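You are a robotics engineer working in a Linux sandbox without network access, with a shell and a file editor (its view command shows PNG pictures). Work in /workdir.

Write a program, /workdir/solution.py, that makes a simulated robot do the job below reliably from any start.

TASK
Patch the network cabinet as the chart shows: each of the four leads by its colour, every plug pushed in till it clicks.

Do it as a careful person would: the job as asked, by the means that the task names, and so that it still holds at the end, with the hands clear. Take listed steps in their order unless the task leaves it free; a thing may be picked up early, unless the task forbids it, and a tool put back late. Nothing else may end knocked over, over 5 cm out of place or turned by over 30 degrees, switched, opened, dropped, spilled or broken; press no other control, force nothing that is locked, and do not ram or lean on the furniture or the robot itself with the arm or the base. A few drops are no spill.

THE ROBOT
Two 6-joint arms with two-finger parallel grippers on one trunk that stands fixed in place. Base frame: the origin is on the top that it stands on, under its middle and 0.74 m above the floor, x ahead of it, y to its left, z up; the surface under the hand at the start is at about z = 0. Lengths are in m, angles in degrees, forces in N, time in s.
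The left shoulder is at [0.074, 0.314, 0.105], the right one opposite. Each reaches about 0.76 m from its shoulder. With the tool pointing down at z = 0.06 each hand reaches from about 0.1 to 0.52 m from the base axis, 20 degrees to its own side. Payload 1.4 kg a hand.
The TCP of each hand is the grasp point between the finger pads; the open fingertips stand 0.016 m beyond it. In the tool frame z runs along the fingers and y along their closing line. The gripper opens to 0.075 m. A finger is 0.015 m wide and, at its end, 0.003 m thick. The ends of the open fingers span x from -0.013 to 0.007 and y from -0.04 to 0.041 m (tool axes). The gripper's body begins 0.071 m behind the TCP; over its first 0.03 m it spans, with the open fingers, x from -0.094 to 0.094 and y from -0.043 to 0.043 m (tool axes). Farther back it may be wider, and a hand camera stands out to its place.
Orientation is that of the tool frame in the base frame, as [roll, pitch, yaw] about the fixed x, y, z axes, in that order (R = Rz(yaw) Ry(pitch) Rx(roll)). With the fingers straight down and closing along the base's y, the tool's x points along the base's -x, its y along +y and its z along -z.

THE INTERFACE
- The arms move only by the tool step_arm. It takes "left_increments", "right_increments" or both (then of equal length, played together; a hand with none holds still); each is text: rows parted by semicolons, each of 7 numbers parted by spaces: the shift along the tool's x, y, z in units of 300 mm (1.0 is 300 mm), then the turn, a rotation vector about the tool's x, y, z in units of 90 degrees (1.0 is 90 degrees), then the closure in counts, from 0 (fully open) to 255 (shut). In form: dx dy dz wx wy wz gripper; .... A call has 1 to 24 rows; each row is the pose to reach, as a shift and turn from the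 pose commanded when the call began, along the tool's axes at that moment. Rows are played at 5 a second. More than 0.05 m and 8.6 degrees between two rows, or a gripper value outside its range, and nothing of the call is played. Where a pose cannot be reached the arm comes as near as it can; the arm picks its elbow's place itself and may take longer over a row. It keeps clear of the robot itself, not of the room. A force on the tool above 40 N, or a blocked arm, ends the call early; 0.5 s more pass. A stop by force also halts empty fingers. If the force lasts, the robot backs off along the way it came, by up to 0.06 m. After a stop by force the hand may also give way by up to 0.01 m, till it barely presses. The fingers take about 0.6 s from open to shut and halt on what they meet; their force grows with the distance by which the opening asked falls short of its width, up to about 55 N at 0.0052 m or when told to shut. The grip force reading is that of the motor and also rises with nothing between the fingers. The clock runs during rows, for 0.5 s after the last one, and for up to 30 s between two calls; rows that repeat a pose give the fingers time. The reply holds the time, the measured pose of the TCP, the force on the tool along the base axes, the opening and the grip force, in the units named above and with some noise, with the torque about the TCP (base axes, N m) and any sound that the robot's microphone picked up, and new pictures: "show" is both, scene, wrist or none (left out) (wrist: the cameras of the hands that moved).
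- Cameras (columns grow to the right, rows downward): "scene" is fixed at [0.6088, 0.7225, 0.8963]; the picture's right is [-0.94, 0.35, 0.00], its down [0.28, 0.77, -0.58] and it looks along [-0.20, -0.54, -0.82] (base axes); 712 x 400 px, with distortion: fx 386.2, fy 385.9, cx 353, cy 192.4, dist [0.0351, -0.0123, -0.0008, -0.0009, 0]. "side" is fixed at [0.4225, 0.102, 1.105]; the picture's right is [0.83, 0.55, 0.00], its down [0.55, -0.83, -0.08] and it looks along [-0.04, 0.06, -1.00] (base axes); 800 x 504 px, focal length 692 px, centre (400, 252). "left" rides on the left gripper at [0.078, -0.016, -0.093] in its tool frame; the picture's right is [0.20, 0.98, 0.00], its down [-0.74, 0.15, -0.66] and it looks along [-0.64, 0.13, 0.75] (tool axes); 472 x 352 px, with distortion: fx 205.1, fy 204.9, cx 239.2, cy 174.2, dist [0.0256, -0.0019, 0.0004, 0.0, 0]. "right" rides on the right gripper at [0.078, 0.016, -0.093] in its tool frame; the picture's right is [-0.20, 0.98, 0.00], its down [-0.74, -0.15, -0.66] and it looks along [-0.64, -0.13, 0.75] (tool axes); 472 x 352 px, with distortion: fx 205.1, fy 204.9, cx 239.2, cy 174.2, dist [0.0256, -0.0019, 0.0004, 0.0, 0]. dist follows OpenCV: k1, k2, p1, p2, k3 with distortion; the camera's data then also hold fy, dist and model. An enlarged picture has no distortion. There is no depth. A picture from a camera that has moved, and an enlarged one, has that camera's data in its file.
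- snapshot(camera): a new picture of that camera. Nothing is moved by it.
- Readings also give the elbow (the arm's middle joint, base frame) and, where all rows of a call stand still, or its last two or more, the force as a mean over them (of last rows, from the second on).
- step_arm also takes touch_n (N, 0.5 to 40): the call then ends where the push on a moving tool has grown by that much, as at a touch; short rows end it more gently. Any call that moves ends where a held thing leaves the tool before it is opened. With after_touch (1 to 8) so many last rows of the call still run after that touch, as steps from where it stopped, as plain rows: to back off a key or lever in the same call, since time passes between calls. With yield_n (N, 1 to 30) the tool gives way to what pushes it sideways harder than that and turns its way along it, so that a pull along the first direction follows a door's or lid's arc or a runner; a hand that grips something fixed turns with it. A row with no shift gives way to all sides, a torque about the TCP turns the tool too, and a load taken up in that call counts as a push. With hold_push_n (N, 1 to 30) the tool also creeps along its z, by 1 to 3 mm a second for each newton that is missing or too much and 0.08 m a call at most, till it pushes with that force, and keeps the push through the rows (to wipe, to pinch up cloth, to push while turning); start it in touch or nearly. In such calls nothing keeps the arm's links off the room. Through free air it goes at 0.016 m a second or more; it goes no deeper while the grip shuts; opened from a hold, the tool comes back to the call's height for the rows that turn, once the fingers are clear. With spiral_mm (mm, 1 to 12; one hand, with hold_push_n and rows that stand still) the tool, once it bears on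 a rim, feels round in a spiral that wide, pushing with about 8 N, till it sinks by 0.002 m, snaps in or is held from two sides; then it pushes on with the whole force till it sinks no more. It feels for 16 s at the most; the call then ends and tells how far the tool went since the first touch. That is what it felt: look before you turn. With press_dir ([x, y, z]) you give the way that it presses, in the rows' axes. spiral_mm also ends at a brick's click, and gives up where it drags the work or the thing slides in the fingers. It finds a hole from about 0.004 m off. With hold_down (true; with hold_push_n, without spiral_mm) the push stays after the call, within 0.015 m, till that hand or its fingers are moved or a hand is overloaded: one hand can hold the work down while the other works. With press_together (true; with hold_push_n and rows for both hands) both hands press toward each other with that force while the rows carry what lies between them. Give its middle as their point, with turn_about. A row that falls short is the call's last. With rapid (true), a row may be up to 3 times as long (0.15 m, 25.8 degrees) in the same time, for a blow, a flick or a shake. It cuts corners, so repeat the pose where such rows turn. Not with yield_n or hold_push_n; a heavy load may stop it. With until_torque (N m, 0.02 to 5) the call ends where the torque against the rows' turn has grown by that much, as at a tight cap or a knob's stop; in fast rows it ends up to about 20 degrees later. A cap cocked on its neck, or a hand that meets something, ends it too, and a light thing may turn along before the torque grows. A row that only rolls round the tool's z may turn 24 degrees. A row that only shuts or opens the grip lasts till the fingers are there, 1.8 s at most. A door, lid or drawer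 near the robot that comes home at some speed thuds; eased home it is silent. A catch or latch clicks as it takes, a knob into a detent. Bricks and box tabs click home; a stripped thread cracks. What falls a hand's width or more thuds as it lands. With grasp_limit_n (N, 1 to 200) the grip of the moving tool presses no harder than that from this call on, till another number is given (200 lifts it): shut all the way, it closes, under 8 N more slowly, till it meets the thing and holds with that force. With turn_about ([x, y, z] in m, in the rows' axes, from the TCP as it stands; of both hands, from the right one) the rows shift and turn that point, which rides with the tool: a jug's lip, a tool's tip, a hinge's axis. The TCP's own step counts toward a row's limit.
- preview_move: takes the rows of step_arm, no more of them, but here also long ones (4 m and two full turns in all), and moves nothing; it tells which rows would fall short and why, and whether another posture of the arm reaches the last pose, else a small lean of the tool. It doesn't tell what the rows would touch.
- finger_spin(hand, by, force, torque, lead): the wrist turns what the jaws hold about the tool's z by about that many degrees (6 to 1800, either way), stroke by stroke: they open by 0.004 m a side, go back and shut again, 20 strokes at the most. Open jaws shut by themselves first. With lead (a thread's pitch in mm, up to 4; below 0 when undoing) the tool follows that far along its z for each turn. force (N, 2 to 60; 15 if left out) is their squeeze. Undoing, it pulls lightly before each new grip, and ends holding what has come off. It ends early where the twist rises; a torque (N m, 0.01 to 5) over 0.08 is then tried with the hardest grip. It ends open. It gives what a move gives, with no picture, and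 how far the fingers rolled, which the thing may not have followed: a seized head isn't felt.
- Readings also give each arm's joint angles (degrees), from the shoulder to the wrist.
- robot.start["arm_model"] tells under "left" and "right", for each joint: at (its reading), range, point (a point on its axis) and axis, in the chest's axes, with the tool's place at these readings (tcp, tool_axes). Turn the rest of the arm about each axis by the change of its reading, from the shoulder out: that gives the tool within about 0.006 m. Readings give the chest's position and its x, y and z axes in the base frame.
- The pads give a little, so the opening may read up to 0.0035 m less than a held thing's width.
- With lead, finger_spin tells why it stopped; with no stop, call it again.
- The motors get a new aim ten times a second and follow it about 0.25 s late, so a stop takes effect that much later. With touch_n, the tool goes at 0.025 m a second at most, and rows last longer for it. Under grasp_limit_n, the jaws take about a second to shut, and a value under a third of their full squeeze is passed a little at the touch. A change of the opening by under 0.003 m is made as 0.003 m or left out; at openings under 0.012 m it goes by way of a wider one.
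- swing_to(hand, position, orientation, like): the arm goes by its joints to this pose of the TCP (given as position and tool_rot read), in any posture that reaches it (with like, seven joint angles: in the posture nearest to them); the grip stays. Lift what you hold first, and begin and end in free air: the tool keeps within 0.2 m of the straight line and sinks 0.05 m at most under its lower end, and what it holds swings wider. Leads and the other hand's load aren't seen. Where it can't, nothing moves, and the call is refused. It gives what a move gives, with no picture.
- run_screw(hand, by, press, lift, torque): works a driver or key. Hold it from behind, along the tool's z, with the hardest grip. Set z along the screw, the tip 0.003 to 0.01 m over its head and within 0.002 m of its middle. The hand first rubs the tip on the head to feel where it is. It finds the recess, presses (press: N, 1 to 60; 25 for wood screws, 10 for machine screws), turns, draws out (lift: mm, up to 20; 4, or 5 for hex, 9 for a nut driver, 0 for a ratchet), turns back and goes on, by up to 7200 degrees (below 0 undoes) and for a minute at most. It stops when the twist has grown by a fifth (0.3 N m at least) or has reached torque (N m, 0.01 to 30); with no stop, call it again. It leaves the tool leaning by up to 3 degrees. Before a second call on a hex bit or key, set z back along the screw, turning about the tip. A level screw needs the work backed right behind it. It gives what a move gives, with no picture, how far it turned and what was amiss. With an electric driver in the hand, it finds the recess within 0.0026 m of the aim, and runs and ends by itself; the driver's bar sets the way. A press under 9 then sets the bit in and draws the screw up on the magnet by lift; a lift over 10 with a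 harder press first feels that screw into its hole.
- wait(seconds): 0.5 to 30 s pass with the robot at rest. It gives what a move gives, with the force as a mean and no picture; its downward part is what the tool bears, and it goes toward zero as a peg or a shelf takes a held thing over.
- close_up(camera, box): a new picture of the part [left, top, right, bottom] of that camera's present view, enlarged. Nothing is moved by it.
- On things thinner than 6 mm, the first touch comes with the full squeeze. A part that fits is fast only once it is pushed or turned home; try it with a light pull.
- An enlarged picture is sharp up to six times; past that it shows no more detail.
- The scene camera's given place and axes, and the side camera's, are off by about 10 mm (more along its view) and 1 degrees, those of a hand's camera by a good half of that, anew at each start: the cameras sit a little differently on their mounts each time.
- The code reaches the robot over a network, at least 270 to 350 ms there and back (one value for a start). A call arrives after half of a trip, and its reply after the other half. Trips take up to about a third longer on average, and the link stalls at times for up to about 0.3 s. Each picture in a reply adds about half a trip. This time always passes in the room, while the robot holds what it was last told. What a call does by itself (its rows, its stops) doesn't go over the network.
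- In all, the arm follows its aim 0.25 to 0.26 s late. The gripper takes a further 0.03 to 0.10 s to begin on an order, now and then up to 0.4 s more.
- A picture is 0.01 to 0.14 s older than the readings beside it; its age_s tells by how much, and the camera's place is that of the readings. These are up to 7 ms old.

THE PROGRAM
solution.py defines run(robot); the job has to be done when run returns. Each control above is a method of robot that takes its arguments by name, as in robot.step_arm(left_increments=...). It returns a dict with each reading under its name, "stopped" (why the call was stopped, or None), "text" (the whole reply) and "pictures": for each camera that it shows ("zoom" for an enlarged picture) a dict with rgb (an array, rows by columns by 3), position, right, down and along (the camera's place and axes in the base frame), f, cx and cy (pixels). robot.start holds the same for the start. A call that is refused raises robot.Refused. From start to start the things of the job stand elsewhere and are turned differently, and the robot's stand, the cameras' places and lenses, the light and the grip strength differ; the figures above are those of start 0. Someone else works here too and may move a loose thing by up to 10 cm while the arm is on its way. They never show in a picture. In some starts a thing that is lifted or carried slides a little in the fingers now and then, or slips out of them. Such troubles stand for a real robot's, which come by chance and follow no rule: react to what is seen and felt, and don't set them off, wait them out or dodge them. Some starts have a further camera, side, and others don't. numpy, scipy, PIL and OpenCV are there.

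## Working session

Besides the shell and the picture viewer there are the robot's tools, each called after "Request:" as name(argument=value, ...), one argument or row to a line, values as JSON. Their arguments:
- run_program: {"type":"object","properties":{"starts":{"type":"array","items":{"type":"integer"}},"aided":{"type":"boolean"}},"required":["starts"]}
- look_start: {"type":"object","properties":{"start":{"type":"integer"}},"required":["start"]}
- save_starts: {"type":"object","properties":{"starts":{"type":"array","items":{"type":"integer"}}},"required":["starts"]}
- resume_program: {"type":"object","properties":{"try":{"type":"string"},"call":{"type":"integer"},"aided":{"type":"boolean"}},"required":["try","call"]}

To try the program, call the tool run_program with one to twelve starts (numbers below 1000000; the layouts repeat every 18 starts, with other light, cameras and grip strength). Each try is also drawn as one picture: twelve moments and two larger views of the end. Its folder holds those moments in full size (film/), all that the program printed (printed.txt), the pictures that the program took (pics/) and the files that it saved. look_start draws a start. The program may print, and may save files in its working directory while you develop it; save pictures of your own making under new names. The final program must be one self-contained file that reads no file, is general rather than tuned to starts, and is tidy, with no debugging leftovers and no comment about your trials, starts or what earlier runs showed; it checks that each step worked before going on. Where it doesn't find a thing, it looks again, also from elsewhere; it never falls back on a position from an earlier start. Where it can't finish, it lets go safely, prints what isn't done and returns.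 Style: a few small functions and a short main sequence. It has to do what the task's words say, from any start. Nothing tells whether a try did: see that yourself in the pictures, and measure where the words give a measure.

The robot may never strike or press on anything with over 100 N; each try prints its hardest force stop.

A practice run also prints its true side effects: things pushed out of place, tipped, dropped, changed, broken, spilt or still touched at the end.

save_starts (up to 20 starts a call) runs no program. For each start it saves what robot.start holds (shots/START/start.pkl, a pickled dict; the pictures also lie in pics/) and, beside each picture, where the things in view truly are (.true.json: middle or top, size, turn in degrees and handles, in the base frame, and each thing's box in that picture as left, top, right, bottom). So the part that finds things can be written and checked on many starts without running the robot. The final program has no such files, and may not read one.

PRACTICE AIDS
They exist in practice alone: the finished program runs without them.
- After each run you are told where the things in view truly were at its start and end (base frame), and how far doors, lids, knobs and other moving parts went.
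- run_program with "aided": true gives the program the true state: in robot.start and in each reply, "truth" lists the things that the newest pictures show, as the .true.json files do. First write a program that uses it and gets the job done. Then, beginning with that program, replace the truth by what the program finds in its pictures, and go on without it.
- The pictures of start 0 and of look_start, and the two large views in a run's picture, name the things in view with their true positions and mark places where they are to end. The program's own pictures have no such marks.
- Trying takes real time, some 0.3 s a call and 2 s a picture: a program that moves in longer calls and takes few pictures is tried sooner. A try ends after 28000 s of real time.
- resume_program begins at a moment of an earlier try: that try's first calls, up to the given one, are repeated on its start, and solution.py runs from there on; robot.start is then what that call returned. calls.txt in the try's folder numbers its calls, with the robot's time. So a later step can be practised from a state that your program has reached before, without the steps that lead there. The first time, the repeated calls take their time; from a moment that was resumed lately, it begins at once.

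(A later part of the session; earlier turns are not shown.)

View /workdir/tmp/m.png

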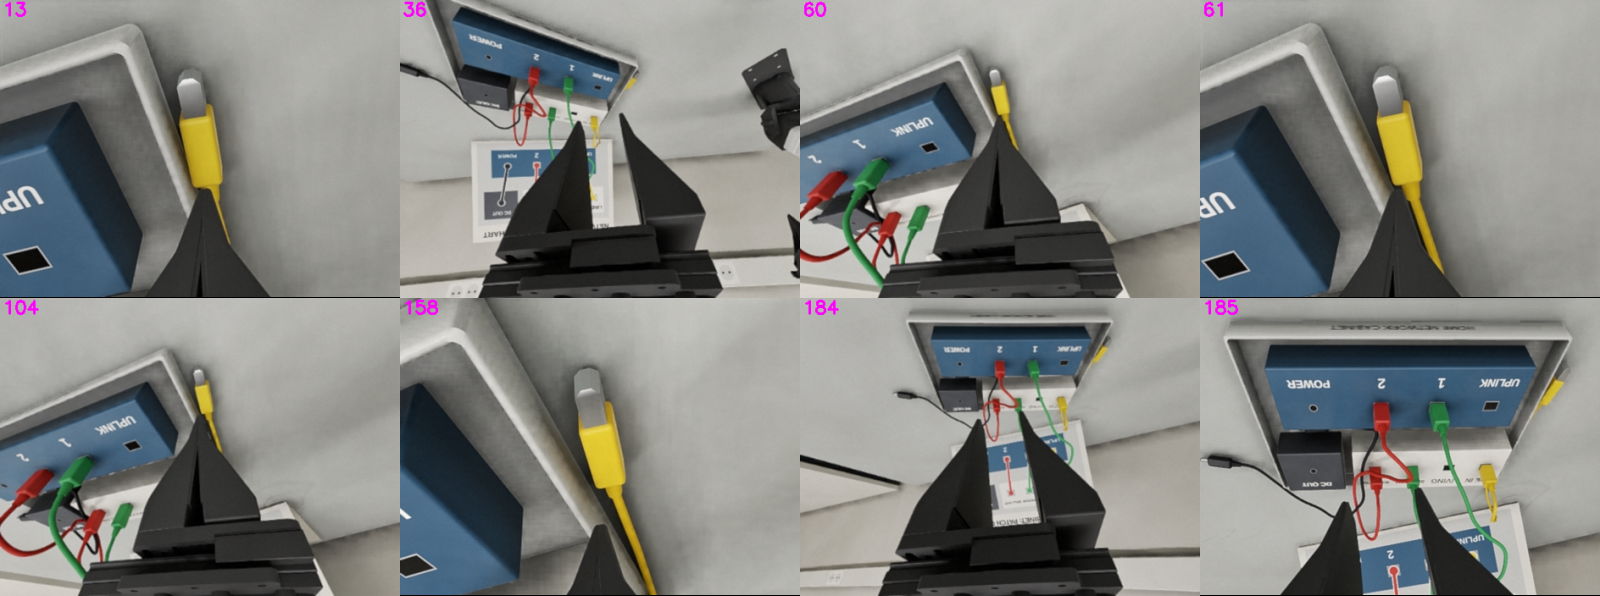

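```bash
cd /workdir && ls && wc -l solution.py && cat dev/mk.sh && ls tries* 2>/dev/null | tail -20
```

```text
bak
dev
pics
runs
shots
solution.py
src
start0
tmp
1656 solution.py
#!/bin/bash
cd /workdir; python3 - "$@" <<'PY'
import sys, glob
parts = [open(f).read().strip('\n') for f in sorted(glob.glob('src/[a-y]_*.py')) + sys.argv[1:]]
open('solution.py', 'w').write('\n\n\n'.join(parts) + '\n')
PY
```

```bash
cd /workdir && cat src/a_geometry.py src/b_hand.py
```

```text
"""Patches the network cabinet as its chart shows.

The arm that faces the cabinet does the work and sees with its hand camera. It reads the chart and
calibrates itself on the sockets. Then it takes each plug from the table, turns it nose down between
its eased fingers against the back of the switch, feels for the socket and pushes until it clicks.

Lengths are in mm and angles in degrees. The cabinet's frame has u along the rows of sockets, v
from the switch toward the panel and z up from the table.
"""
import re
from contextlib import suppress
from itertools import islice, product

import cv2
import numpy as np
from scipy.optimize import least_squares
from scipy.spatial import KDTree

X, Y, Z = np.eye(3)
AROUND = np.array([(np.cos(angle), np.sin(angle), 0) for angle in np.radians(range(0, 360, 30))])


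class Trouble(Exception):
    """A step has not worked."""


# ------------------------------------------------------------------ geometry

def rotation(vector):
    return cv2.Rodrigues(np.radians(np.asarray(vector, float)))[0]


def turn_of(matrix):
    return np.degrees(cv2.Rodrigues(matrix)[0].ravel())


def unit(vector):
    return vector / np.linalg.norm(vector)


def level(vector):
    return unit(vector * (1, 1, 0))


def heading(vector):
    return np.degrees(np.arctan2(vector[1], vector[0]))


def wrap(angle):
    return (angle + 180) % 360 - 180


class Pose:
    """A frame: its origin p and its axes, the columns of R."""

    def __init__(self, p=(0, 0, 0), R=np.eye(3)):
        self.p, self.R = np.asarray(p, float), R

    def __call__(self, points):
        return np.asarray(points, float) @ self.R.T + self.p

    def __matmul__(self, other):
        return Pose(self(other.p), self.R @ other.R)

    def __add__(self, shift):
        return Pose(self.p + shift, self.R)

    def local(self, points):
        return (np.asarray(points, float) - self.p) @ self.R

    def inverse(self):
        return Pose(-self.p @ self.R, self.R.T)

    def toward(self, other, part):
        return Pose(self.p + part * (other.p - self.p), self.R @ rotation(part * turn_of(self.R.T @ other.R)))

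    def apart(self, other):
        return np.linalg.norm(other.p - self.p), np.linalg.norm(turn_of(self.R.T @ other.R))


def upright(x, y, yaw, z=0):
    return Pose((x, y, z), rotation(yaw * Z))


def tool_axes(facing, lean):
    """The fingers point down, the camera is on the side `facing`, and the hand leans to that side."""
    return rotation(facing * Z) @ rotation(lean * Y) @ np.diag([1., -1., -1.])


# ------------------------------------------------------------------ the arm's links

SHOULDER = {'left': np.array([60., 300., 105.]), 'right': np.array([60., -300., 105.])}
LOWEST = np.array([-145., -88., 2., -88., 2., -118.])
HIGHEST = np.array([145., 118., 175., 88., 178., 118.])
BENT = np.array([0, 0, 30, 0, 0, 0])  # the elbow stays this far from its limit, so that there is reach to spare
FLANGE = np.array([[0., 0., 1.], [0., 1., 0.], [-1., 0., 0.]])


def forward(side, q):
    """The tool's pose at these joint angles, and the frame of the wrist's second joint."""
    R = rotation(q[0] * Z)
    p = SHOULDER[side] + 20 * R[:, 0]
    for angle, link in ((q[1], (0, 0, 264)), (q[2] - 90, (245, 0, 60)), (q[3], (74, 0, 0))):
        R = R @ rotation(angle * Y)
        p = p + R @ link
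    wrist = Pose(p, R)
    R = R @ rotation((90 - q[4]) * Z) @ rotation(q[5] * X)
    return Pose(p + R @ (166.3, 0, -44), R @ FLANGE), wrist


def joints_for(side, pose):
    """The joint angles that put the tool at this pose; beyond its length the arm stretches toward it."""
    wrist = pose((-44, 0, -166.3)) - SHOULDER[side]
    swivel = heading(wrist)
    along = rotation(-swivel * Z) @ pose.R[:, 2]
    pitch = (np.arctan2(-along[2], along[0]) + np.pi / 2) % (2 * np.pi) - np.pi / 2
    yaw = np.degrees(np.arcsin(np.clip(along[1], -1, 1)))
    out = np.hypot(wrist[0], wrist[1]) - 20 - 74 * np.cos(pitch)
    up = wrist[2] + 74 * np.sin(pitch)
    upper, fore = 264, np.hypot(245, 60)
    cosine = np.clip((out ** 2 + up ** 2 - upper ** 2 - fore ** 2) / (2 * upper * fore), -1, 1)
    bend = np.arccos(cosine)
    shoulder = np.degrees(np.arctan2(out, up) - np.arctan2(fore * np.sin(bend), upper + fore * cosine))
    elbow, pitch = np.degrees(bend + np.arctan2(60, 245)), np.degrees(pitch)
    roll = (rotation(swivel * Z) @ rotation(pitch * Y) @ rotation(yaw * Z)).T @ pose.R @ FLANGE.T
    return np.array([swivel, shoulder, elbow, pitch - shoulder - elbow + 90, 90 - yaw, heading(roll[1:, 1])])


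# ------------------------------------------------------------------ pictures

def camera_pose(picture):
    axes = np.column_stack([picture['right'], picture['down'], picture['along']])
    left, _, right = np.linalg.svd(axes)
    return Pose(1000 * np.asarray(picture['position']), left @ right)


class View:
    """A hand camera's picture without distortion, with the joint readings and the camera's best-known pose."""

    def __init__(self, hand, picture):
        self.f = picture['f']
        self.centre = np.array([picture['cx'], picture['cy']]) - .5
        self.rgb = np.ascontiguousarray(picture['rgb'])
        if picture.get('dist') is not None:
            lens = np.array([[self.f, 0, self.centre[0]], [0, picture['fy'], self.centre[1]], [0, 0, 1]])
            plain = np.array([[self.f, 0, self.centre[0]], [0, self.f, self.centre[1]], [0, 0, 1]])
            maps = cv2.initUndistortRectifyMap(lens, np.asarray(picture['dist'], float), None, plain,
                                               self.rgb.shape[1::-1], cv2.CV_32FC1)
            self.rgb = cv2.remap(self.rgb, *maps, cv2.INTER_CUBIC, borderMode=cv2.BORDER_REPLICATE)
        self.size = np.array(self.rgb.shape[1::-1])
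        self.q = joints_for(hand.side, camera_pose(picture) @ hand.given_mount.inverse())
        self.hand, self.gap, self.play = hand, hand.gap, np.zeros(6)
        self.place()

    def place(self):
        self.tool = self.hand.tool_at(self.q + self.play)
        self.pose = self.tool @ self.hand.mount

    def project(self, points, pose=None):
        local = (pose or self.pose).local(points)
        return self.centre + self.f * local[..., :2] / np.maximum(local[..., 2:], 1)

    def shows(self, points, border=0):
        pixels = self.project(points)
        return np.all((pixels >= border) & (pixels < self.size - 1 - border), axis=-1)

    def at_height(self, pixel, height):
        """The point at a height that is seen at a pixel."""
        ray = self.pose.R @ unit(np.append(np.asarray(pixel) - self.centre, self.f))
        return self.pose.p + ray * (height - self.pose.p[2]) / min(ray[2], -.01)

    def sample(self, image, points):
        pixels = self.project(points).astype(np.float32)
        return cv2.remap(image, pixels[..., 0], pixels[..., 1], cv2.INTER_LINEAR)

    def covered(self, shapes):
        """The mask of convex shapes, each given by its corners."""
        mask = np.zeros(self.rgb.shape[:2], np.uint8)
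        for corners in shapes:
            depth = self.pose.local(corners)[:, 2:] - 10
            front = depth[:, 0] > 0
            if front.any():
                part = depth[front, None] / (depth[front, None] - depth[~front])
                cuts = corners[front, None] + part * (corners[~front] - corners[front, None])
                outline = cv2.convexHull(self.project(np.vstack([corners[front], *cuts])).astype(np.int32))
                cv2.fillConvexPoly(mask, outline, 1)
        return mask > 0

    def gripper(self, far_finger=True):
        near = np.sign(self.hand.mount.p[1])
        fingers = [(FINGER + (0, self.gap / 2, 0)) * (1, sign, 1) for sign in (near, -near)[:1 + far_finger]]
        return self.covered([self.tool(shape) for shape in (*fingers, block(-90, 8, -48, 48, -95, -63))])


def block(x0, x1, y0, y1, z0, z1):
    return np.array([(x, y, z) for x in (x0, x1) for y in (y0, y1) for z in (z0, z1)], float)


FINGER = np.vstack([block(-4, 4, -.5, 3.5, 16, 17), block(-95, 8, -1, 22, -65, -51)])


def grid(frame, half_x, half_y, step):
    """Points that cover a rectangle around a frame's origin, as rows (y) by columns (x)."""
    x, y = (step * np.arange(-round(half / step), round(half / step) + 1) for half in (half_x, half_y))
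    return frame.p + x[None, :, None] * frame.R[:, 0] + y[:, None, None] * frame.R[:, 1]




# ------------------------------------------------------------------ a hand

PINCH = np.array([-2, 0, 11])  # where the fingers hold a plug that they took from a surface
PADS = np.array([-5, 0, 8])  # the point that it turns about
FINGERTIPS = np.array([(0, -8, 10), (0, 8, 10)])
STIFFNESS = 5  # N at most for each mm by which the hand is held back from its aim
HARDEST = 31  # N, the hardest push


def closure_for(gap):
    return int(255 * (1 - gap / 75))


class Hand:
    """Moves one arm and takes its pictures. Poses are true ones; joint angles are those of the motors."""

    def __init__(self, robot, side):
        self.robot, self.side = robot, side
        self.base, self.offsets = Pose(), np.zeros(6)
        self.closure, self.clicked, self.load = 0, False, FINGERTIPS
        self.sag, self.adrift = 0 * Z, False  # how far the hand hangs below its aim; whether a stop has made the aim unsure
        self.read(robot.start)
        self.aim = self.reading
        self.whole = robot.start['pictures'][side]
        self.mount = self.given_mount = self.reading.inverse() @ camera_pose(self.whole)
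        self.views = [View(self, self.whole)]

    def call(self, control, **arguments):
        try:
            return getattr(self.robot, control)(**arguments)
        except self.robot.Refused as refusal:
            raise Trouble('the robot refuses: %s' % refusal)

    def read(self, reply):
        roll, pitch, yaw = reply[self.side + '_tool_rot']
        axes = rotation(yaw * Z) @ rotation(pitch * Y) @ rotation(roll * X)
        self.reading = Pose(1000 * np.array(reply[self.side + '_position']), axes)
        self.gap, self.squeeze = 1000 * reply[self.side + '_finger_gap'], reply[self.side + '_grip_force']
        self.force = np.array(reply[self.side + '_contact_force'])
        self.clicked |= bool(re.search('snap|click', str(reply.get('heard'))))
        return reply

    def tool_at(self, q):
        return self.base @ forward(self.side, q + self.offsets)[0]

    def joints(self, pose):
        return joints_for(self.side, self.base.inverse() @ pose) - self.offsets

    @property
    def q(self):
        """The joint angles that the arm is meant to have."""
        return joints_for(self.side, self.aim + -self.sag)

    @property
    def target(self):
        return self.tool_at(self.q)

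    @property
    def pose(self):
        return self.tool_at(joints_for(self.side, self.reading))

    def margin(self, pose):
        """How far the joints are from their limits at this pose; below 0 it is out of reach."""
        q = self.joints(pose)
        return min((q - LOWEST - BENT).min(), (HIGHEST - q).min())

    def aim_for(self, q):
        q = joints_for(self.side, forward(self.side, q)[0] + self.sag)
        return forward(self.side, np.clip(q, LOWEST + .5, HIGHEST - .5))[0]

    def rows(self, path):
        """A list of joint angles as the argument of a move."""
        steps = [self.aim.inverse() @ self.aim_for(q) for q in path]
        rows = [' '.join('%.5f' % value for value in (*step.p / 300, *turn_of(step.R) / 90)) + ' %d' % self.closure for step in steps]
        return {self.side + '_increments': ';'.join(rows)}

    def follow(self, path, **options):
        """Plays a list of joint angles, one a row, and tells whether the move has run to its end."""
        for first in range(0, len(path), 24):
            part = [self.q] + path[first:first + 24]
            reply = self.read(self.call('step_arm', **self.rows(part[1:]), **options))
            short = re.search(r'as far as the arm can: row (\d+)', reply['text'])
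            if reply['stopped'] or short:
                self.aim, self.adrift = self.reading, True
                if short:
                    self.swing(part[int(short[1]) - 1])
                    raise Trouble('the arm would meet the robot itself')
                return False
            self.aim = self.aim_for(part[-1])
        return True

    def swing(self, q):
        """Goes to joint angles close by, if it can, with a move that does not build on the last aim."""
        aim = self.aim_for(q)
        angles = heading(aim.R[2, [2, 1]]), -np.degrees(np.arcsin(aim.R[2, 0])), heading(aim.R[:, 0])
        with suppress(Trouble):
            reply = self.read(self.call('swing_to', hand=self.side, position=(aim.p / 1000).tolist(),
                                        orientation=np.array(angles).tolist(), like=np.insert(q, 2, 0).tolist()))
            self.aim, self.adrift = (self.reading, True) if reply['stopped'] else (aim, False)

    def steady(self):
        """Makes the aim sure again."""
        self.swing(self.joints(self.pose + 5 * Z))

    def reaches(self, path):
        """Whether the arm could go through a list of joint angles without meeting the robot itself."""
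        count = len(path) // 24 + 1
        return not any('short: row' in self.call('preview_move', **self.rows(path[first::count]))['text'] for first in range(count))

    def trace(self, poses, **options):
        return self.follow([self.joints(pose) for pose in poses], **options)

    def line(self, goal, step=25, **options):
        return self.trace(straight(self.target, goal, step), **options)

    def settle(self, goal, within=.8, tries=4):
        """Makes up for the soft joints until the tool is at the goal."""
        for _ in range(tries):
            pose, target = self.pose, self.target
            if np.linalg.norm(goal(PINCH) - pose(PINCH)) < within and pose.apart(goal)[1] < 1.5:
                return
            if pose.apart(target)[0] > 16:
                raise Trouble('the hand is held up by something')
            self.line(Pose(target.p + goal.p - pose.p, goal.R @ pose.R.T @ target.R))

    def push(self, force, way):
        """Lowers the aim in steps, by `way` at most, until the hand presses so much harder or something clicks."""
        force, self.clicked = min(force + self.force[2], HARDEST), False
        while way > 0 and not self.reaches([self.joints(self.target + -(way + 3) * Z)]):
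            way -= 3
        while way > 0 and self.force[2] < force and not self.clicked:
            step = min((force + 6 - self.force[2]) / STIFFNESS, way)
            way = way - step if self.line(self.target + -step * Z) else 0

    def ease(self):
        """Stops pressing."""
        self.line(self.pose, 8)

    def grip(self, gap, force=200):
        self.closure = closure_for(gap)
        return self.follow([self.q] * 2, grasp_limit_n=force)

    def look(self, at=None, zoom=1):
        """The camera's whole picture, or the part around a point enlarged."""
        if at is None:
            self.views.append(View(self, self.call('snapshot', camera=self.side)['pictures'][self.side]))
            return self.views[-1]
        size = np.array(self.whole['rgb'].shape[1::-1])
        local = (self.pose @ self.mount).local(at)
        middle = np.array([self.whole['cx'], self.whole['cy']]) + self.whole['f'] * local[:2] / local[2]
        corner = np.clip(middle - size / zoom / 2, 0, size - size / zoom)
        box = [float(value) for value in (*corner, *corner + size / zoom)]
        return View(self, self.call('close_up', camera=self.side, box=box)['pictures']['zoom'])


def straight(start, goal, step, turn=7):
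    """Poses along a straight line, at most `step` and `turn` apart."""
    length, angle = start.apart(goal)
    count = int(max(length / step, angle / turn)) + 1
    return [start.toward(goal, (i + 1) / count) for i in range(count)]


def by_joints(side, start, goal, step=35, turn=7.5):
    """Joint angles evenly from start to goal, so close that the tool's poses are at most `step` and `turn` apart."""
    poses = [forward(side, q)[0] for q in np.linspace(start, goal, 9)]
    length, angle = 8 * np.max([a.apart(b) for a, b in zip(poses, poses[1:])], axis=0)
    return list(np.linspace(start, goal, int(max(length / step, angle / turn)) + 2)[1:])
```

```bash
cd /workdir && cat src/c_cabinet.py src/d_calibrate.py
```

```text
# ------------------------------------------------------------------ seeing the cabinet

FACE = 42  # height of the boxes' tops
TRAY, SWITCH, PANEL, SUPPLY = (-150, 150, -95, 95), (-120, 120, -78, -14), (-137, 53, 18, 82), (66, 138, 18, 82)
SOCKETS = {'UPLINK': (-90, -40), '1': (-35, -40), '2': (20, -40), 'POWER': (85, -40), 'LINE IN': (-112, 45),
           'LIVING': (-66, 45), 'BEDROOM': (-20, 45), 'WALL PAD': (26, 45), 'DC OUT': (100, 45)}
ROUND = ('POWER', 'DC OUT')


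def socket_place(name):
    return np.array([*SOCKETS[name], FACE], float)


def balanced(view):
    """The picture with the table's grey brought to (1, 1, 1)."""
    rgb = view.rgb.astype(np.float32)
    light = rgb.min(axis=2)
    grey = (light > .6 * np.percentile(light, 90)) & (light > .75 * rgb.max(axis=2))
    return rgb / (np.median(rgb[grey], axis=0) if grey.any() else 200)


def blueness(rgb):
    red, green, blue = np.moveaxis(rgb, -1, 0)
    return np.clip(np.minimum(blue - red, 2 * (blue - green)) / (blue + red + .1) / .25 - .2, 0, 1)


def inside(points, box, margin=0):
    x, y = points[..., 0], points[..., 1]
    return (x > box[0] - margin) & (x < box[1] + margin) & (y > box[2] - margin) & (y < box[3] + margin)


def guess_cabinet(view):
    """Where the pattern of the three boxes fits the picture best, as (score, the cabinet's frame)."""
    step, rgb = 5, balanced(view)
    points = grid(Pose((*SHOULDER[view.hand.side][:2] + (250, 0), FACE)), 400, 450, step)
    blue = view.sample(blueness(rgb), points)
    dark = view.sample(np.clip(1.6 - 2 * rgb.max(axis=2), 0, 1) * (1 - blueness(rgb)), points)
    white = view.sample(np.clip(4 * rgb.min(axis=2) - 2.6, 0, 1), points)
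    best = (0, None)
    for yaw in range(-180, 0, 4):
        spots = upright(0, 0, yaw).local(grid(Pose(), 180, 180, step))
        switch, panel, supply = (inside(spots, box).astype(np.float32) for box in (SWITCH, PANEL, SUPPLY))
        around = inside(spots, (-150, 150, -125, 100)) & ~inside(spots, (-125, 125, -100, -10))
        score = (cv2.filter2D(blue, -1, (switch - 1.5 * around).astype(np.float32)) + .3 * cv2.filter2D(white, -1, panel)
                 + .3 * cv2.filter2D(dark, -1, supply)) / switch.sum()
        row, column = np.unravel_index(score.argmax(), score.shape)
        if score.max() > best[0]:
            best = (score.max(), upright(*points[row, column, :2], yaw))
    return best


def socket_contrast(view, points, step, is_round):
    """For each of a grid's points: how much darker a socket there is than its rim, in the mean and on its worst side."""
    grey = view.sample(np.log(view.rgb.mean(axis=2, dtype=np.float32) + 20), points)
    x, y, _ = np.moveaxis(grid(Pose(), 9, 7, step), -1, 0)
    across = abs(x) - abs(y) - (0 if is_round else 2)
    out = np.hypot(x, y) - 3.1 if is_round else np.maximum(abs(x) - 6.5, abs(y) - 4.5)
    edge = out * np.exp(-.5 * (out / max(.6, step)) ** 2)
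    sides = []
    for part in ((across > 0) & (x > 0), (across > 0) & (x < 0), (across <= 0) & (y > 0), (across <= 0) & (y < 0)):
        rim, hole = np.maximum(edge * part, 0), np.maximum(-edge * part, 0)
        sides.append(cv2.filter2D(grey, -1, (rim / rim.sum() - hole / hole.sum()).astype(np.float32)))
    seen = cv2.erode(view.shows(points).astype(np.uint8), np.ones(x.shape, np.uint8))
    return np.mean(sides, axis=0) * seen, np.min(sides, axis=0) * seen


def peak(score):
    """Row and column of a map's highest point, between the samples."""
    row, column = np.unravel_index(score[1:-1, 1:-1].argmax(), np.subtract(score.shape, 2))
    lines = score[row:row + 3, column + 1], score[row + 1, column:column + 3]
    return np.array([row, column]) + 1 + [np.clip((a - c) / min(2 * (a - 2 * b + c), -1e-9), -1, 1) for a, b, c in lines]


def find_socket(view, cabinet, name, radius, shift=(0, 0, 0)):
    """The pixel of a socket's middle, looked for within `radius` of where it should be, or None."""
    step = .25
    frame = Pose(cabinet(socket_place(name) + shift), cabinet.R)
    points = grid(frame, radius + 9, radius + 9, step)
    mean, worst = socket_contrast(view, points, step, name in ROUND)
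    near = np.linalg.norm(points - frame.p, axis=-1) < radius
    spot = peak(np.where(near, mean + worst, 0))
    row, column = np.round(spot).astype(int)
    if worst[row, column] < max(.04, .35 * mean[row, column]) or not near[row - 1:row + 2, column - 1:column + 2].all():
        return None
    spot = peak(mean[row - 3:row + 4, column - 3:column + 4]) + (row - 3, column - 3)
    return view.project(points[0, 0] + step * frame.R[:, :2] @ spot[::-1])


def find_sockets(view, cabinet, search):
    """Pixels of the sockets by name; the whole pattern may lie up to `search` from where it should."""
    points = grid(cabinet @ Pose(FACE * Z), 150 + search, 80 + search, 1)
    maps = [np.clip(socket_contrast(view, points, 1, kind)[1], 0, .25) for kind in (False, True)]
    maps = [cv2.GaussianBlur(cv2.dilate(each, np.ones((5, 5), np.uint8)), (0, 0), 1.5) for each in maps]
    places, best = np.array([socket_place(name) - FACE * Z for name in SOCKETS]), (-1, None)
    for yaw in np.linspace(-.25, .25, 9) * search:
        for scale in 1 + np.linspace(-.003, .003, 7) * search:
            for squeeze in 1 + np.linspace(-.003, .003, 3) * search:
                moved = np.round(places * (scale, scale * squeeze, 0) @ rotation(yaw * Z).T).astype(int)
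                total = sum(maps[name in ROUND][80 + v:81 + v + 2 * search, 150 + u:151 + u + 2 * search]
                            for name, (u, v, _) in zip(SOCKETS, moved))
                if total.max() > best[0]:
                    row, column = np.unravel_index(total.argmax(), total.shape)
                    best = (total.max(), moved + (column - search, row - search, 0) - places)
    found = {name: find_socket(view, cabinet, name, 5, shift) for name, shift in zip(SOCKETS, best[1])}
    return {name: pixel for name, pixel in found.items() if pixel is not None}


def socket_errors(view, cabinet, sockets, pose):
    places = cabinet([socket_place(name) for name in sockets])
    return (view.project(places, pose) - list(sockets.values())).ravel()


def agreeing(view, cabinet, sockets):
    """Those of the found sockets that fit one pose of the camera, and the cabinet's frame as they show it."""
    while len(sockets) >= 5:
        def misfit(x):
            return np.r_[socket_errors(view, cabinet, sockets, view.pose @ Pose(x[:3], rotation(x[3:]))), x / np.repeat([60, 10], 3)]
        fit = least_squares(misfit, np.zeros(6))
        errors = np.linalg.norm(fit.fun[:-6].reshape(-1, 2), axis=1)
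        if errors.max() < .5 + view.f / 1000:
            return sockets, view.pose @ (view.pose @ Pose(fit.x[:3], rotation(fit.x[3:]))).inverse() @ cabinet
        sockets = {name: pixel for (name, pixel), error in zip(sockets.items(), errors) if error < errors.max()}
    return {}, None


def match_sockets(view, cabinet, search):
    """The pixels of five or more sockets by name, or nothing."""
    for radius in (search, 4):
        sockets, cabinet = agreeing(view, cabinet, find_sockets(view, cabinet, radius)) if cabinet else ({}, None)
    return sockets
# ------------------------------------------------------------------ calibration

def fingertip(views, point):
    """The pixel of the finger's end near a point of the tool, from views with the same opening."""
    size, fine = 30, 4
    near = views[0].project(point, views[0].hand.mount)
    bright = np.max([view.rgb.max(axis=2) for view in views], axis=0)
    patch = cv2.getRectSubPix(bright, (2 * size + 1,) * 2, tuple(near), patchType=cv2.CV_32F)
    patch = cv2.resize(patch, None, fx=fine, fy=fine, interpolation=cv2.INTER_CUBIC)
    dark, light = np.percentile(patch, [3, 70])
    parts = cv2.connectedComponents((patch < .55 * dark + .45 * light).astype(np.uint8))[1]
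    rows, columns = np.nonzero(parts == np.bincount(parts[-1], parts[-1] > 0).argmax())
    end = rows < rows.min() + 4 * fine
    return near + (np.array([columns[end].mean(), rows[end].mean()]) + .5) / fine - .5 - size


def fingertips(views):
    """Points of the tool and their pixels: the ends of the open fingers and of the shut ones."""
    opened, shut = [view for view in views if view.gap > 72], [view for view in views if view.gap < 3]
    seen = [(opened, (2.8, -40.5, 14.5)), (opened, (2.8, 40.5, 14.5)), (shut, (2.8, 0, 14.5))]
    return [(point, fingertip(group, point)) for group, point in seen if group]


def calibrate(hand, cabinet, sightings, tips=()):
    """Fits the joints' offsets, the camera's seat, the arm's seat and the cabinet's place to the sockets and fingertips seen.

    Gives the cabinet's frame and the largest error, in pixels, that is left at a fingertip.
    """
    spread = np.r_[1, 1, 1, 4, 1.5, 3, 8, 8, 8, .6, .6, .6, .6, .6, 8, 100, 100, 100, np.full(6 * len(sightings), .2)]
    shoulder = Pose(SHOULDER[hand.side])

    def adopt(x):
        hand.offsets, hand.mount = x[:6], hand.given_mount @ Pose(x[6:9], rotation(x[9:12]))
        hand.base = shoulder @ Pose(x[14] * Z, rotation((*x[12:14], 0))) @ shoulder.inverse()
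        for (view, _), play in zip(sightings, x[18:].reshape(-1, 6)):
            view.play = play
            view.place()
        return cabinet @ upright(*x[15:18])

    def misfit(x):
        frame = adopt(x)
        errors = [hand.views[0].project(point, hand.mount) - pixel for point, pixel in tips]
        errors += [socket_errors(view, frame, sockets, view.pose) for view, sockets in sightings]
        return np.r_[np.concatenate(errors) / .2, x / spread]

    rough = least_squares(misfit, np.zeros(len(spread)), loss='soft_l1')
    fit = least_squares(misfit, rough.x, loss='cauchy', f_scale=2)
    return adopt(fit.x), .2 * abs(fit.fun[:2 * len(tips)]).max(initial=0)


def correct(view, cabinet, sockets):
    """Corrects a view's pose for the play in the joints, by the sockets that it shows."""
    def misfit(play):
        pose = view.hand.tool_at(view.q + play) @ view.hand.mount
        return np.r_[socket_errors(view, cabinet, sockets, pose) / (.1 + view.f / 2000), play / .3]

    view.play = least_squares(misfit, np.zeros(6), loss='soft_l1').x
    view.place()


# ------------------------------------------------------------------ the chart

COLOURS = ('yellow', 'green', 'red', 'black')
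BOARD = Pose(R=rotation(62 * X))  # the chart's face; the chart's frame is at the middle of its lower edge


def on_chart(points):
    """Where the chart draws these points of the cabinet, in the chart's frame."""
    return BOARD(np.asarray(points, float) * (1.3, 1.3, 0) + (0, 129, 0))


def colour_map(view, colour):
    """How much each pixel is of a lead's colour, from 0 to 1."""
    red, green, blue = np.moveaxis(balanced(view), -1, 0)
    top = np.maximum(np.maximum(red, green), blue)
    if colour == 'black':
        return np.clip((.37 - top - np.maximum(blue - red - .04, 0)) / .14, 0, 1)
    lead = {'yellow': np.minimum(red, green) - blue - 2 * np.maximum(abs(red - green) - .2 * top, 0),
            'green': 1.4 * (green - np.maximum(red, blue)), 'red': red - 1.3 * np.maximum(green, blue) + .15 * top}[colour]
    return np.clip((lead / (top + .15) - .15) / .22, 0, 1)


def find_chart(views, cabinet):
    """The chart's frame, from the blue and the dark field of its drawing, and how well they fit."""
    spots = grid(Pose(), 150, 96, 12).reshape(-1, 3)
    weights = np.array([inside(spots, SWITCH) - .7 * ~inside(spots, SWITCH, 4), .6 * inside(spots, SUPPLY) - .3 * (
        inside(spots, SUPPLY, 16) & ~inside(spots, SUPPLY, 4))])
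    maps = []
    for view in views:
        free = ~view.gripper() & ~view.covered([cabinet(block(*TRAY, 0, FACE))])
        blue, dark = blueness(balanced(view)), np.clip(2.1 - 4 * balanced(view).max(axis=2), 0, 1)
        maps.append([cv2.GaussianBlur(each * free, (0, 0), 1.5) for each in (blue, dark * (1 - blue))])

    def best_of(places):
        points = np.array([(cabinet @ upright(*place))(on_chart(spots)) for place in places])
        scores = sum(view.sample(each, points) @ weight for view, pair in zip(views, maps) for each, weight in zip(pair, weights))
        return places[scores.argmax()], scores.max() / inside(spots, SWITCH).sum()

    place, score = best_of(np.mgrid[-300:301:20, 90:370:15, -45:46:7.5].reshape(3, -1).T)
    place, score = best_of(place + np.mgrid[-18:19:3, -15:16:3, -7.5:8:1.5].reshape(3, -1).T)
    return cabinet @ upright(*place), score


def read_chart(views, chart):
    """The sockets that the chart joins for each colour, as (back row, front row), or None where it is not plain."""
    dot = (np.linalg.norm(grid(Pose(), 6, 6, 1), axis=-1) <= 6).astype(np.float32)
    plan = {}
    for colour in COLOURS:
        shades = [(view, colour_map(view, colour) * ~view.gripper()) for view in views]
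        for row in (1, -1):
            names = [name for name in SOCKETS if SOCKETS[name][1] * row > 0 and (name in ROUND) == (colour == 'black')]
            spots = {name: chart(on_chart(grid(Pose(socket_place(name)), 24, 28, 1))) for name in names}
            scores = sorted((max(cv2.filter2D(view.sample(shade, spots[name]), -1, dot / dot.sum())[6:-6, 6:-6].max()
                                 for view, shade in shades), name) for name in names)
            if len(names) > 1 and scores[-1][0] < max(.4, 1.25 * scores[-2][0]):
                return None
            plan[colour] = (*plan.get(colour, ()), scores[-1][1])
    return plan if len(set(sum(plan.values(), ()))) == 8 else None
```

```bash
cd /workdir && cat src/e_plug.py src/f_room.py
```

```text
# ------------------------------------------------------------------ seeing a plug
# A plug's frame is at the middle of its body, with x toward the nose and y across its width.

def ring(x, radius):
    return x * X + radius * np.roll(AROUND, 1, axis=1)


CABLE = np.vstack([ring(-23, 3), ring(-45, 12)])  # where the cable may run


def plug_parts(colour, rolled=False):
    """Corners of a plug's body, of the sleeve behind it and of its nose."""
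    half, bevel = ((14, 6, 6), 1.4) if colour == 'black' else ((14, 7, 6), .8)
    body = np.vstack([block(-1, 1, -1, 1, -1, 1) * (half + bevel * (axis - 1)) for axis in (X, Y, Z)])
    nose = np.vstack([block(14, 25.5, -6, 6, -4, 4), block(27, 27, -6, 6, -2.5, 2.5)])
    pin = np.vstack([ring(14, 2.6), ring(22.5, 2.6), ring(24, 1.5)])
    parts = body, np.vstack([ring(-14, 4), ring(-24, 2.8)]), pin if colour == 'black' else nose
    return [part[:, [0, 2, 1]] if rolled else part for part in parts]


def outside(corners, pixels):
    """How far the pixels lie outside the convex outline of the corners; below 0 they are inside."""
    hull = corners[cv2.convexHull(corners.astype(np.float32), returnPoints=False).ravel()]
    normals = (np.roll(hull, -1, axis=0) - hull)[:, ::-1] * (1, -1)
    normals /= np.linalg.norm(normals, axis=1, keepdims=True) + 1e-9
    return (pixels @ normals.T - (hull * normals).sum(axis=1)).max(axis=1)


class Patch:
    """The pixels of a view around a plug, with how much each is of the lead's colour."""

    def __init__(self, view, shade, hidden, parts, plug, blur):
        self.view, self.parts = view, parts
        scale = view.f / max(view.pose.local(plug.p)[2], 50)
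        self.blur = max(blur * scale, .7)
        step = max(int(self.blur), 1)
        corners = view.project(plug(np.vstack(parts)))
        low, high = (np.clip(edge, 0, view.size).astype(int) for edge in (corners.min(0) - 12 * scale, corners.max(0) + 12 * scale))
        pixels = np.mgrid[low[0]:high[0]:step, low[1]:high[1]:step].reshape(2, -1).T
        body, sleeve = (outside(view.project(plug(part)), pixels) for part in parts[:2])
        cable = outside(view.project(plug(CABLE)), pixels)
        keep = (np.minimum(body, sleeve) < 2 * scale + 2 * self.blur) & (cable > self.blur) & ~hidden[pixels[:, 1], pixels[:, 0]]
        self.pixels = pixels[keep]
        seen, free = (cv2.GaussianBlur(each.astype(np.float32), (0, 0), self.blur) for each in (shade * ~hidden, ~hidden))
        self.shade = (seen / (free + 1e-6))[self.pixels[:, 1], self.pixels[:, 0]]
        self.area = (step / scale) ** 2

    def misfit(self, plug):
        """For each pixel, by how much its colour differs from that of a plug at this pose; weighted by its area."""
        body, sleeve, nose = (.5 - .5 * np.tanh(.85 * outside(self.view.project(plug(part)), self.pixels) / self.blur)
                              for part in self.parts)
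        in_front = np.clip(plug.local(self.view.pose.p)[0] - 14, 0, 1)
        return (np.maximum(body, sleeve) * (1 - in_front * nose) - self.shade) * self.area ** .5


def fit_plug(sights, parts, plug, spread, blurs=(4, 2, 1, .4), also=lambda plug: []):
    """Fits a plug's pose to (view, colour map, hidden mask) triples; `spread` is how unsure its shifts and turns are.

    Gives the pose, the area that the colour does not match, and the area seen.
    """
    x, spread = np.zeros(6), np.asarray(spread, float)

    def moved(x):
        return plug @ Pose(x[:3] * spread[:3], rotation(x[3:] * spread[3:]))

    for blur in blurs:
        patches = [Patch(*sight, parts, moved(x), blur) for sight in sights]
        x = least_squares(lambda x: np.concatenate([*(patch.misfit(moved(x)) for patch in patches), .5 * x, also(moved(x))]),
                          x, ftol=1e-3, max_nfev=15).x
    return (moved(x), sum((patch.misfit(moved(x)) ** 2).sum() for patch in patches),
            sum(len(patch.pixels) * patch.area for patch in patches))


def grown(mask, radius):
    return cv2.distanceTransform((~mask).astype(np.uint8), cv2.DIST_L2, 3) <= radius


def sight(view, colour, darkest=.5):
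    """The view, its colour map, and the mask of where a plug is hidden by the fingers or by other leads."""
    rgb, shade = cv2.blur(balanced(view), (3, 3)), colour_map(view, colour)
    light = rgb.max(axis=2)
    others = np.max([colour_map(view, each) for each in COLOURS if each not in (colour, 'black')], axis=0) > .6
    if colour == 'black':
        gloss = cv2.getStructuringElement(cv2.MORPH_ELLIPSE, (13, 13) if view.f > 300 else (3, 3))
        shade = cv2.morphologyEx(np.clip((darkest - light - np.maximum(rgb[..., 2] - rgb[..., 0] - .04, 0)) / .16, 0, 1), cv2.MORPH_CLOSE, gloss)
    dark = view.gripper() & (light < .45) | (light < .3) & (shade < .9) & (colour != 'black')
    return view, shade, view.gripper(False) | dark | grown(others & (shade < .5), 1 + view.f // 300)


def edge_strength(view, shades, point, across):
    """How sharp a step the picture has at the line from point - across to point + across."""
    line = view.project(np.linspace(point - across, point + across, 24))
    normal = unit(line[-1] - line[0])[::-1] * (1, -1) * view.f / 550
    pixels = (line + np.array([-3, -1, 1, 3])[:, None, None] * normal).astype(np.float32)
    a, b, c, d = cv2.remap(shades, pixels[..., 0], pixels[..., 1], cv2.INTER_LINEAR).mean(axis=1)
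    return max(np.linalg.norm(c - b) - min(np.linalg.norm(b - a), np.linalg.norm(d - c)), 0)


def tilted_to_edges(view, plug, parts, span):
    """Turns the plug about its upper front edge until its upper rear edge and its nose's end fit; gives how well, and the pose."""
    body, _, nose = parts
    up = np.sign(plug.local(view.pose.p)[2])
    top, ahead = up * (body[:, 2].max() - .3), view.project(plug(X)) - view.project(plug.p)
    end = nose[(view.project(plug(nose * (1, 0, 1))) @ ahead).argmax()]
    edges = ((-13.7, 0, top), body[:, 1].max() - 2), (end * (1, 0, 1), max(abs(end[1]) - 1, 1))
    hinge, shades = Pose((13.7, 0, top)), np.log(view.rgb.astype(np.float32) + 15)
    poses = [plug @ hinge @ Pose(R=rotation(turn * Y)) @ hinge.inverse() for turn in np.arange(-span, span + .1, .5)]
    strengths = np.array([[edge_strength(view, shades, pose(point), half * pose.R[:, 1]) for point, half in edges] for pose in poses])
    scores = cv2.GaussianBlur(np.tanh(strengths / .5) @ [[1], [.7]], (1, 0), 0, sigmaY=3)
    return scores.max(), poses[scores.argmax()]


def droop(pose):
    """The angle of a plug in the tool's frame, from the fingers' direction toward the camera's side."""
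    return heading(pose.R[[2, 0], 0])


def fit_held(view, colour, parts, expected):
    """The pose in the tool's frame of the plug between the fingers, or None. Its droop is likely near the expected one."""
    sights, spread, fits = [sight(view, colour)], np.array([6, .5, 6, .7, .15, .7]), []
    trust = 20 if colour == 'black' else 40  # in the colour, as against the edges

    def off_pads(plug):
        return [.3 * plug.local(view.tool(PADS))[2]]

    for angle in range(0, 113, 14):
        start = view.tool @ Pose(PADS, rotation((angle - 90) * Y)) @ Pose(7 * X)
        plug, wrong, area = fit_plug(sights, parts, start, spread, (4, 1.5, .5), off_pads)
        score, plug = tilted_to_edges(view, plug, parts, 9)
        surprise = min(((droop(view.tool.inverse() @ plug) - expected) / 30) ** 2, .6) + off_pads(plug)[0] ** 2 / 16
        fits.append((score - trust * wrong / (area + 1) - surprise - (area < 100), plug))
    plug = fit_plug(sights, parts, max(fits, key=lambda fit: fit[0])[1], spread, (1, .4), off_pads)[0]
    plug, wrong, area = fit_plug(sights, parts, tilted_to_edges(view, plug, parts, 5)[1], spread, (.6, .3), off_pads)
    return view.tool.inverse() @ tilted_to_edges(view, plug, parts, 8)[1] if area > 100 and wrong < .04 * area else None


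# ------------------------------------------------------------------ moving about

BALLS = np.array([(-25, 0, -10, 10), (-55, 0, -30, 13), (-83, -30, -52, 15), (-83, 30, -52, 15), (-45, -25, -75, 25),
                  (-45, 25, -75, 25), (0, -25, -80, 20), (0, 25, -80, 20), (-35, 0, -120, 45), (50, 0, -100, 18),
                  (88, -12, -100, 18), (88, 12, -100, 18), (-44, 0, -166, 42)], float)  # the hand: centre and radius
STAND = ((-45, 45, -45, 45, 0, 60), (-30, 30, -30, 30, 0, 900), (20, 100, 260, 340, 0, 135), (20, 100, -340, -260, 0, 135))
CRUISE = 225  # the empty hand travels above the arches of the leads
LOW = 50  # a plug is carried as low as it can be from here up, so that the lead does not drag the other plug along
DETOURS = ((0, 0, 1), (0, 70, 1), (70, 0, 1), (70, 70, 1), (150, 150, 1), (70, 70, 0), (150, 150, 0), (70, 150, 1), (150, 70, 1),
           (230, 230, 1), (230, 230, 0))  # how far the arm is drawn in at either end of a way, and whether it goes straight up and down


def finger_edges(gap):
    """Points along the outer faces of the two fingers, in the tool's frame."""
    z = np.arange(14., -45, -3)
    rear, out = np.interp(z, (-50, -32, 16), (-90, -51, -5)), gap / 2 + np.interp(z, (-59, -12, 16), (27, 7.5, 3))
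    return np.vstack([np.column_stack([6 + part * (rear - 6), sign * out, z]) for part in (0, .33, .67, 1) for sign in (1, -1)])


class Cell:
    """The working arm and what is known of the things around it."""

    def __init__(self, hand, cabinet):
        self.hand, self.cabinet, self.chart, self.view = hand, cabinet, None, None
        self.plugged, self.last_seen = {}, {}
        self.failed, self.shifted = [], 0  # grasps that have failed, and how many of them before the lead was last shifted

    @property
    def front(self):
        """The heading from the cabinet's back to its front."""
        return heading(-self.cabinet.R[:, 1])

    def homeward(self, point):
        """The heading from a point to the shoulder."""
        return heading(SHOULDER[self.hand.side] - point)

    def socket(self, name):
        return self.cabinet(socket_place(name))

    def sockets_with(self, colour):
        return [self.socket(name) for name, each in self.plugged.items() if each == colour]

    def failures_near(self, point, first=0):
        return [pose for pose in self.failed[first:] if np.linalg.norm(pose.p - point) < 45]

    def boxes(self):
        """The things on the table to keep clear of, each as a frame and the limits of a box in it."""
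        boxes = [(Pose(), limits) for limits in STAND]
        walls = (-150, 150, -95, -92), (-150, 150, 92, 95), (-150, -147, -95, 95), (147, 150, -95, 95)
        boxes += [(self.cabinet, (*wall, 0, 25)) for wall in walls] + [(self.cabinet, (*box, 0, FACE)) for box in (SWITCH, PANEL, SUPPLY)]
        boxes += [(self.cabinet @ Pose(socket_place(name)), (-7, 7, -6, 6, 0, 50)) for name in self.plugged]
        return boxes + ([(self.chart @ BOARD, (-225, 225, 0, 315, -150, 8))] if self.chart else [])

    def room(self, points):
        """How far these points are from the nearest thing on the table."""
        gaps = []
        for frame, limits in self.boxes():
            local = frame.local(points)
            gaps.append(np.linalg.norm(np.maximum(np.maximum(limits[::2] - local, local - limits[1::2]), 0), axis=-1))
        return np.min(gaps, axis=0)

    def way_out(self, point):
        """The direction on the table that leads straight away from a thing close to this point, or None."""
        point = point * (1, 1, 0)
        way = AROUND[self.room(point + 40 * AROUND).argmax()]
        rooms = self.room(point + np.outer((0, 20, 40), way))
        return way if rooms[0] < 18 and np.diff(rooms).min() > 16 else None

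    def clearance(self, path):
        """The least room around the hand, but for its fingertips, and the wrist along a list of joint angles."""
        frames = [forward(self.hand.side, q + self.hand.offsets) for q in path]
        points = self.hand.base([[*tool(BALLS[:, :3]), wrist((-74, 0, 0))] for tool, wrist in frames])
        return (np.minimum(self.room(points), points[..., 2]) - np.r_[BALLS[:, 3], 40]).min()

    def allows(self, pose, room=2):
        return self.hand.margin(pose) > 1.5 and self.clearance([self.hand.joints(pose)]) > room

    def raised(self, pose, height, inward=0):
        """The pose lifted to a height and drawn toward the shoulder, leaning outward as far as the arm needs."""
        out = level(pose.p - SHOULDER[self.hand.side])
        place = pose.p + max(height - pose.p[2], 0) * Z - inward * out
        for lean in (0, 5, -5, 10, -10, 15, 20, 25, 30, 40, 50):
            lifted = Pose(place, rotation(lean * np.cross(out, Z)) @ pose.R)
            if self.hand.margin(lifted) > 1:
                return lifted
        return None

    def routes(self, goal, lowest):
        """Lists of joint angles up, across and down to the goal; in the later ones the arm is drawn in, or has less room."""
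        hand, start, narrow = self.hand, self.hand.target, []
        enough = min(20, self.clearance([hand.q, hand.joints(goal)]) - 1)
        for first, last, steep in DETOURS:
            for height in range(lowest, max(lowest, 140) + 16, 15):
                stops = (start, steep * height, 0), (start, height, first), (goal, height, last), (goal, steep * height, 0)
                stops = start, *(self.raised(*stop) for stop in stops), goal
                stops = [hand.joints(stop) for stop in stops if stop]
                legs = [by_joints(hand.side, a, b, 25) if abs(a - b).max() > .05 else [] for a, b in zip(stops, stops[1:])]
                if self.room([hand.tool_at(q)(hand.load) for q in sum(legs[1:-1], stops[1:2])]).min() > 12:
                    path = sum(legs, []) or stops[-1:]
                    room = self.clearance(path)
                    if room > enough:
                        yield path
                        break
                    narrow += [(room, path)] * bool(room > min(0, enough - 1))
        yield from (path for _, path in sorted(narrow, key=lambda each: -each[0])[:2])

    def route(self, poses, lowest=CRUISE):
        """A way to the first of these poses from which the arm can go on through the others, or None."""
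        then = [self.hand.joints(pose) for pose in poses[1:]]
        return next((way for way in islice(self.routes(poses[0], lowest), 7) if self.hand.reaches(way + then)), None)

    def travel(self, goal, lowest=CRUISE):
        hand = self.hand
        if hand.adrift:
            hand.steady()
        way = self.route([goal], lowest) or lowest > LOW and (self.route([goal], (lowest + LOW) // 2) or self.route([goal], LOW))
        if not way:
            raise Trouble('the way is blocked')
        if not hand.follow(way) or hand.pose.apart(goal)[0] > 25:
            hand.adrift = True
            raise Trouble('the arm was stopped on its way')
        hand.sag = np.clip(hand.aim.p[2] - hand.reading.p[2], 0, 12) * Z
```

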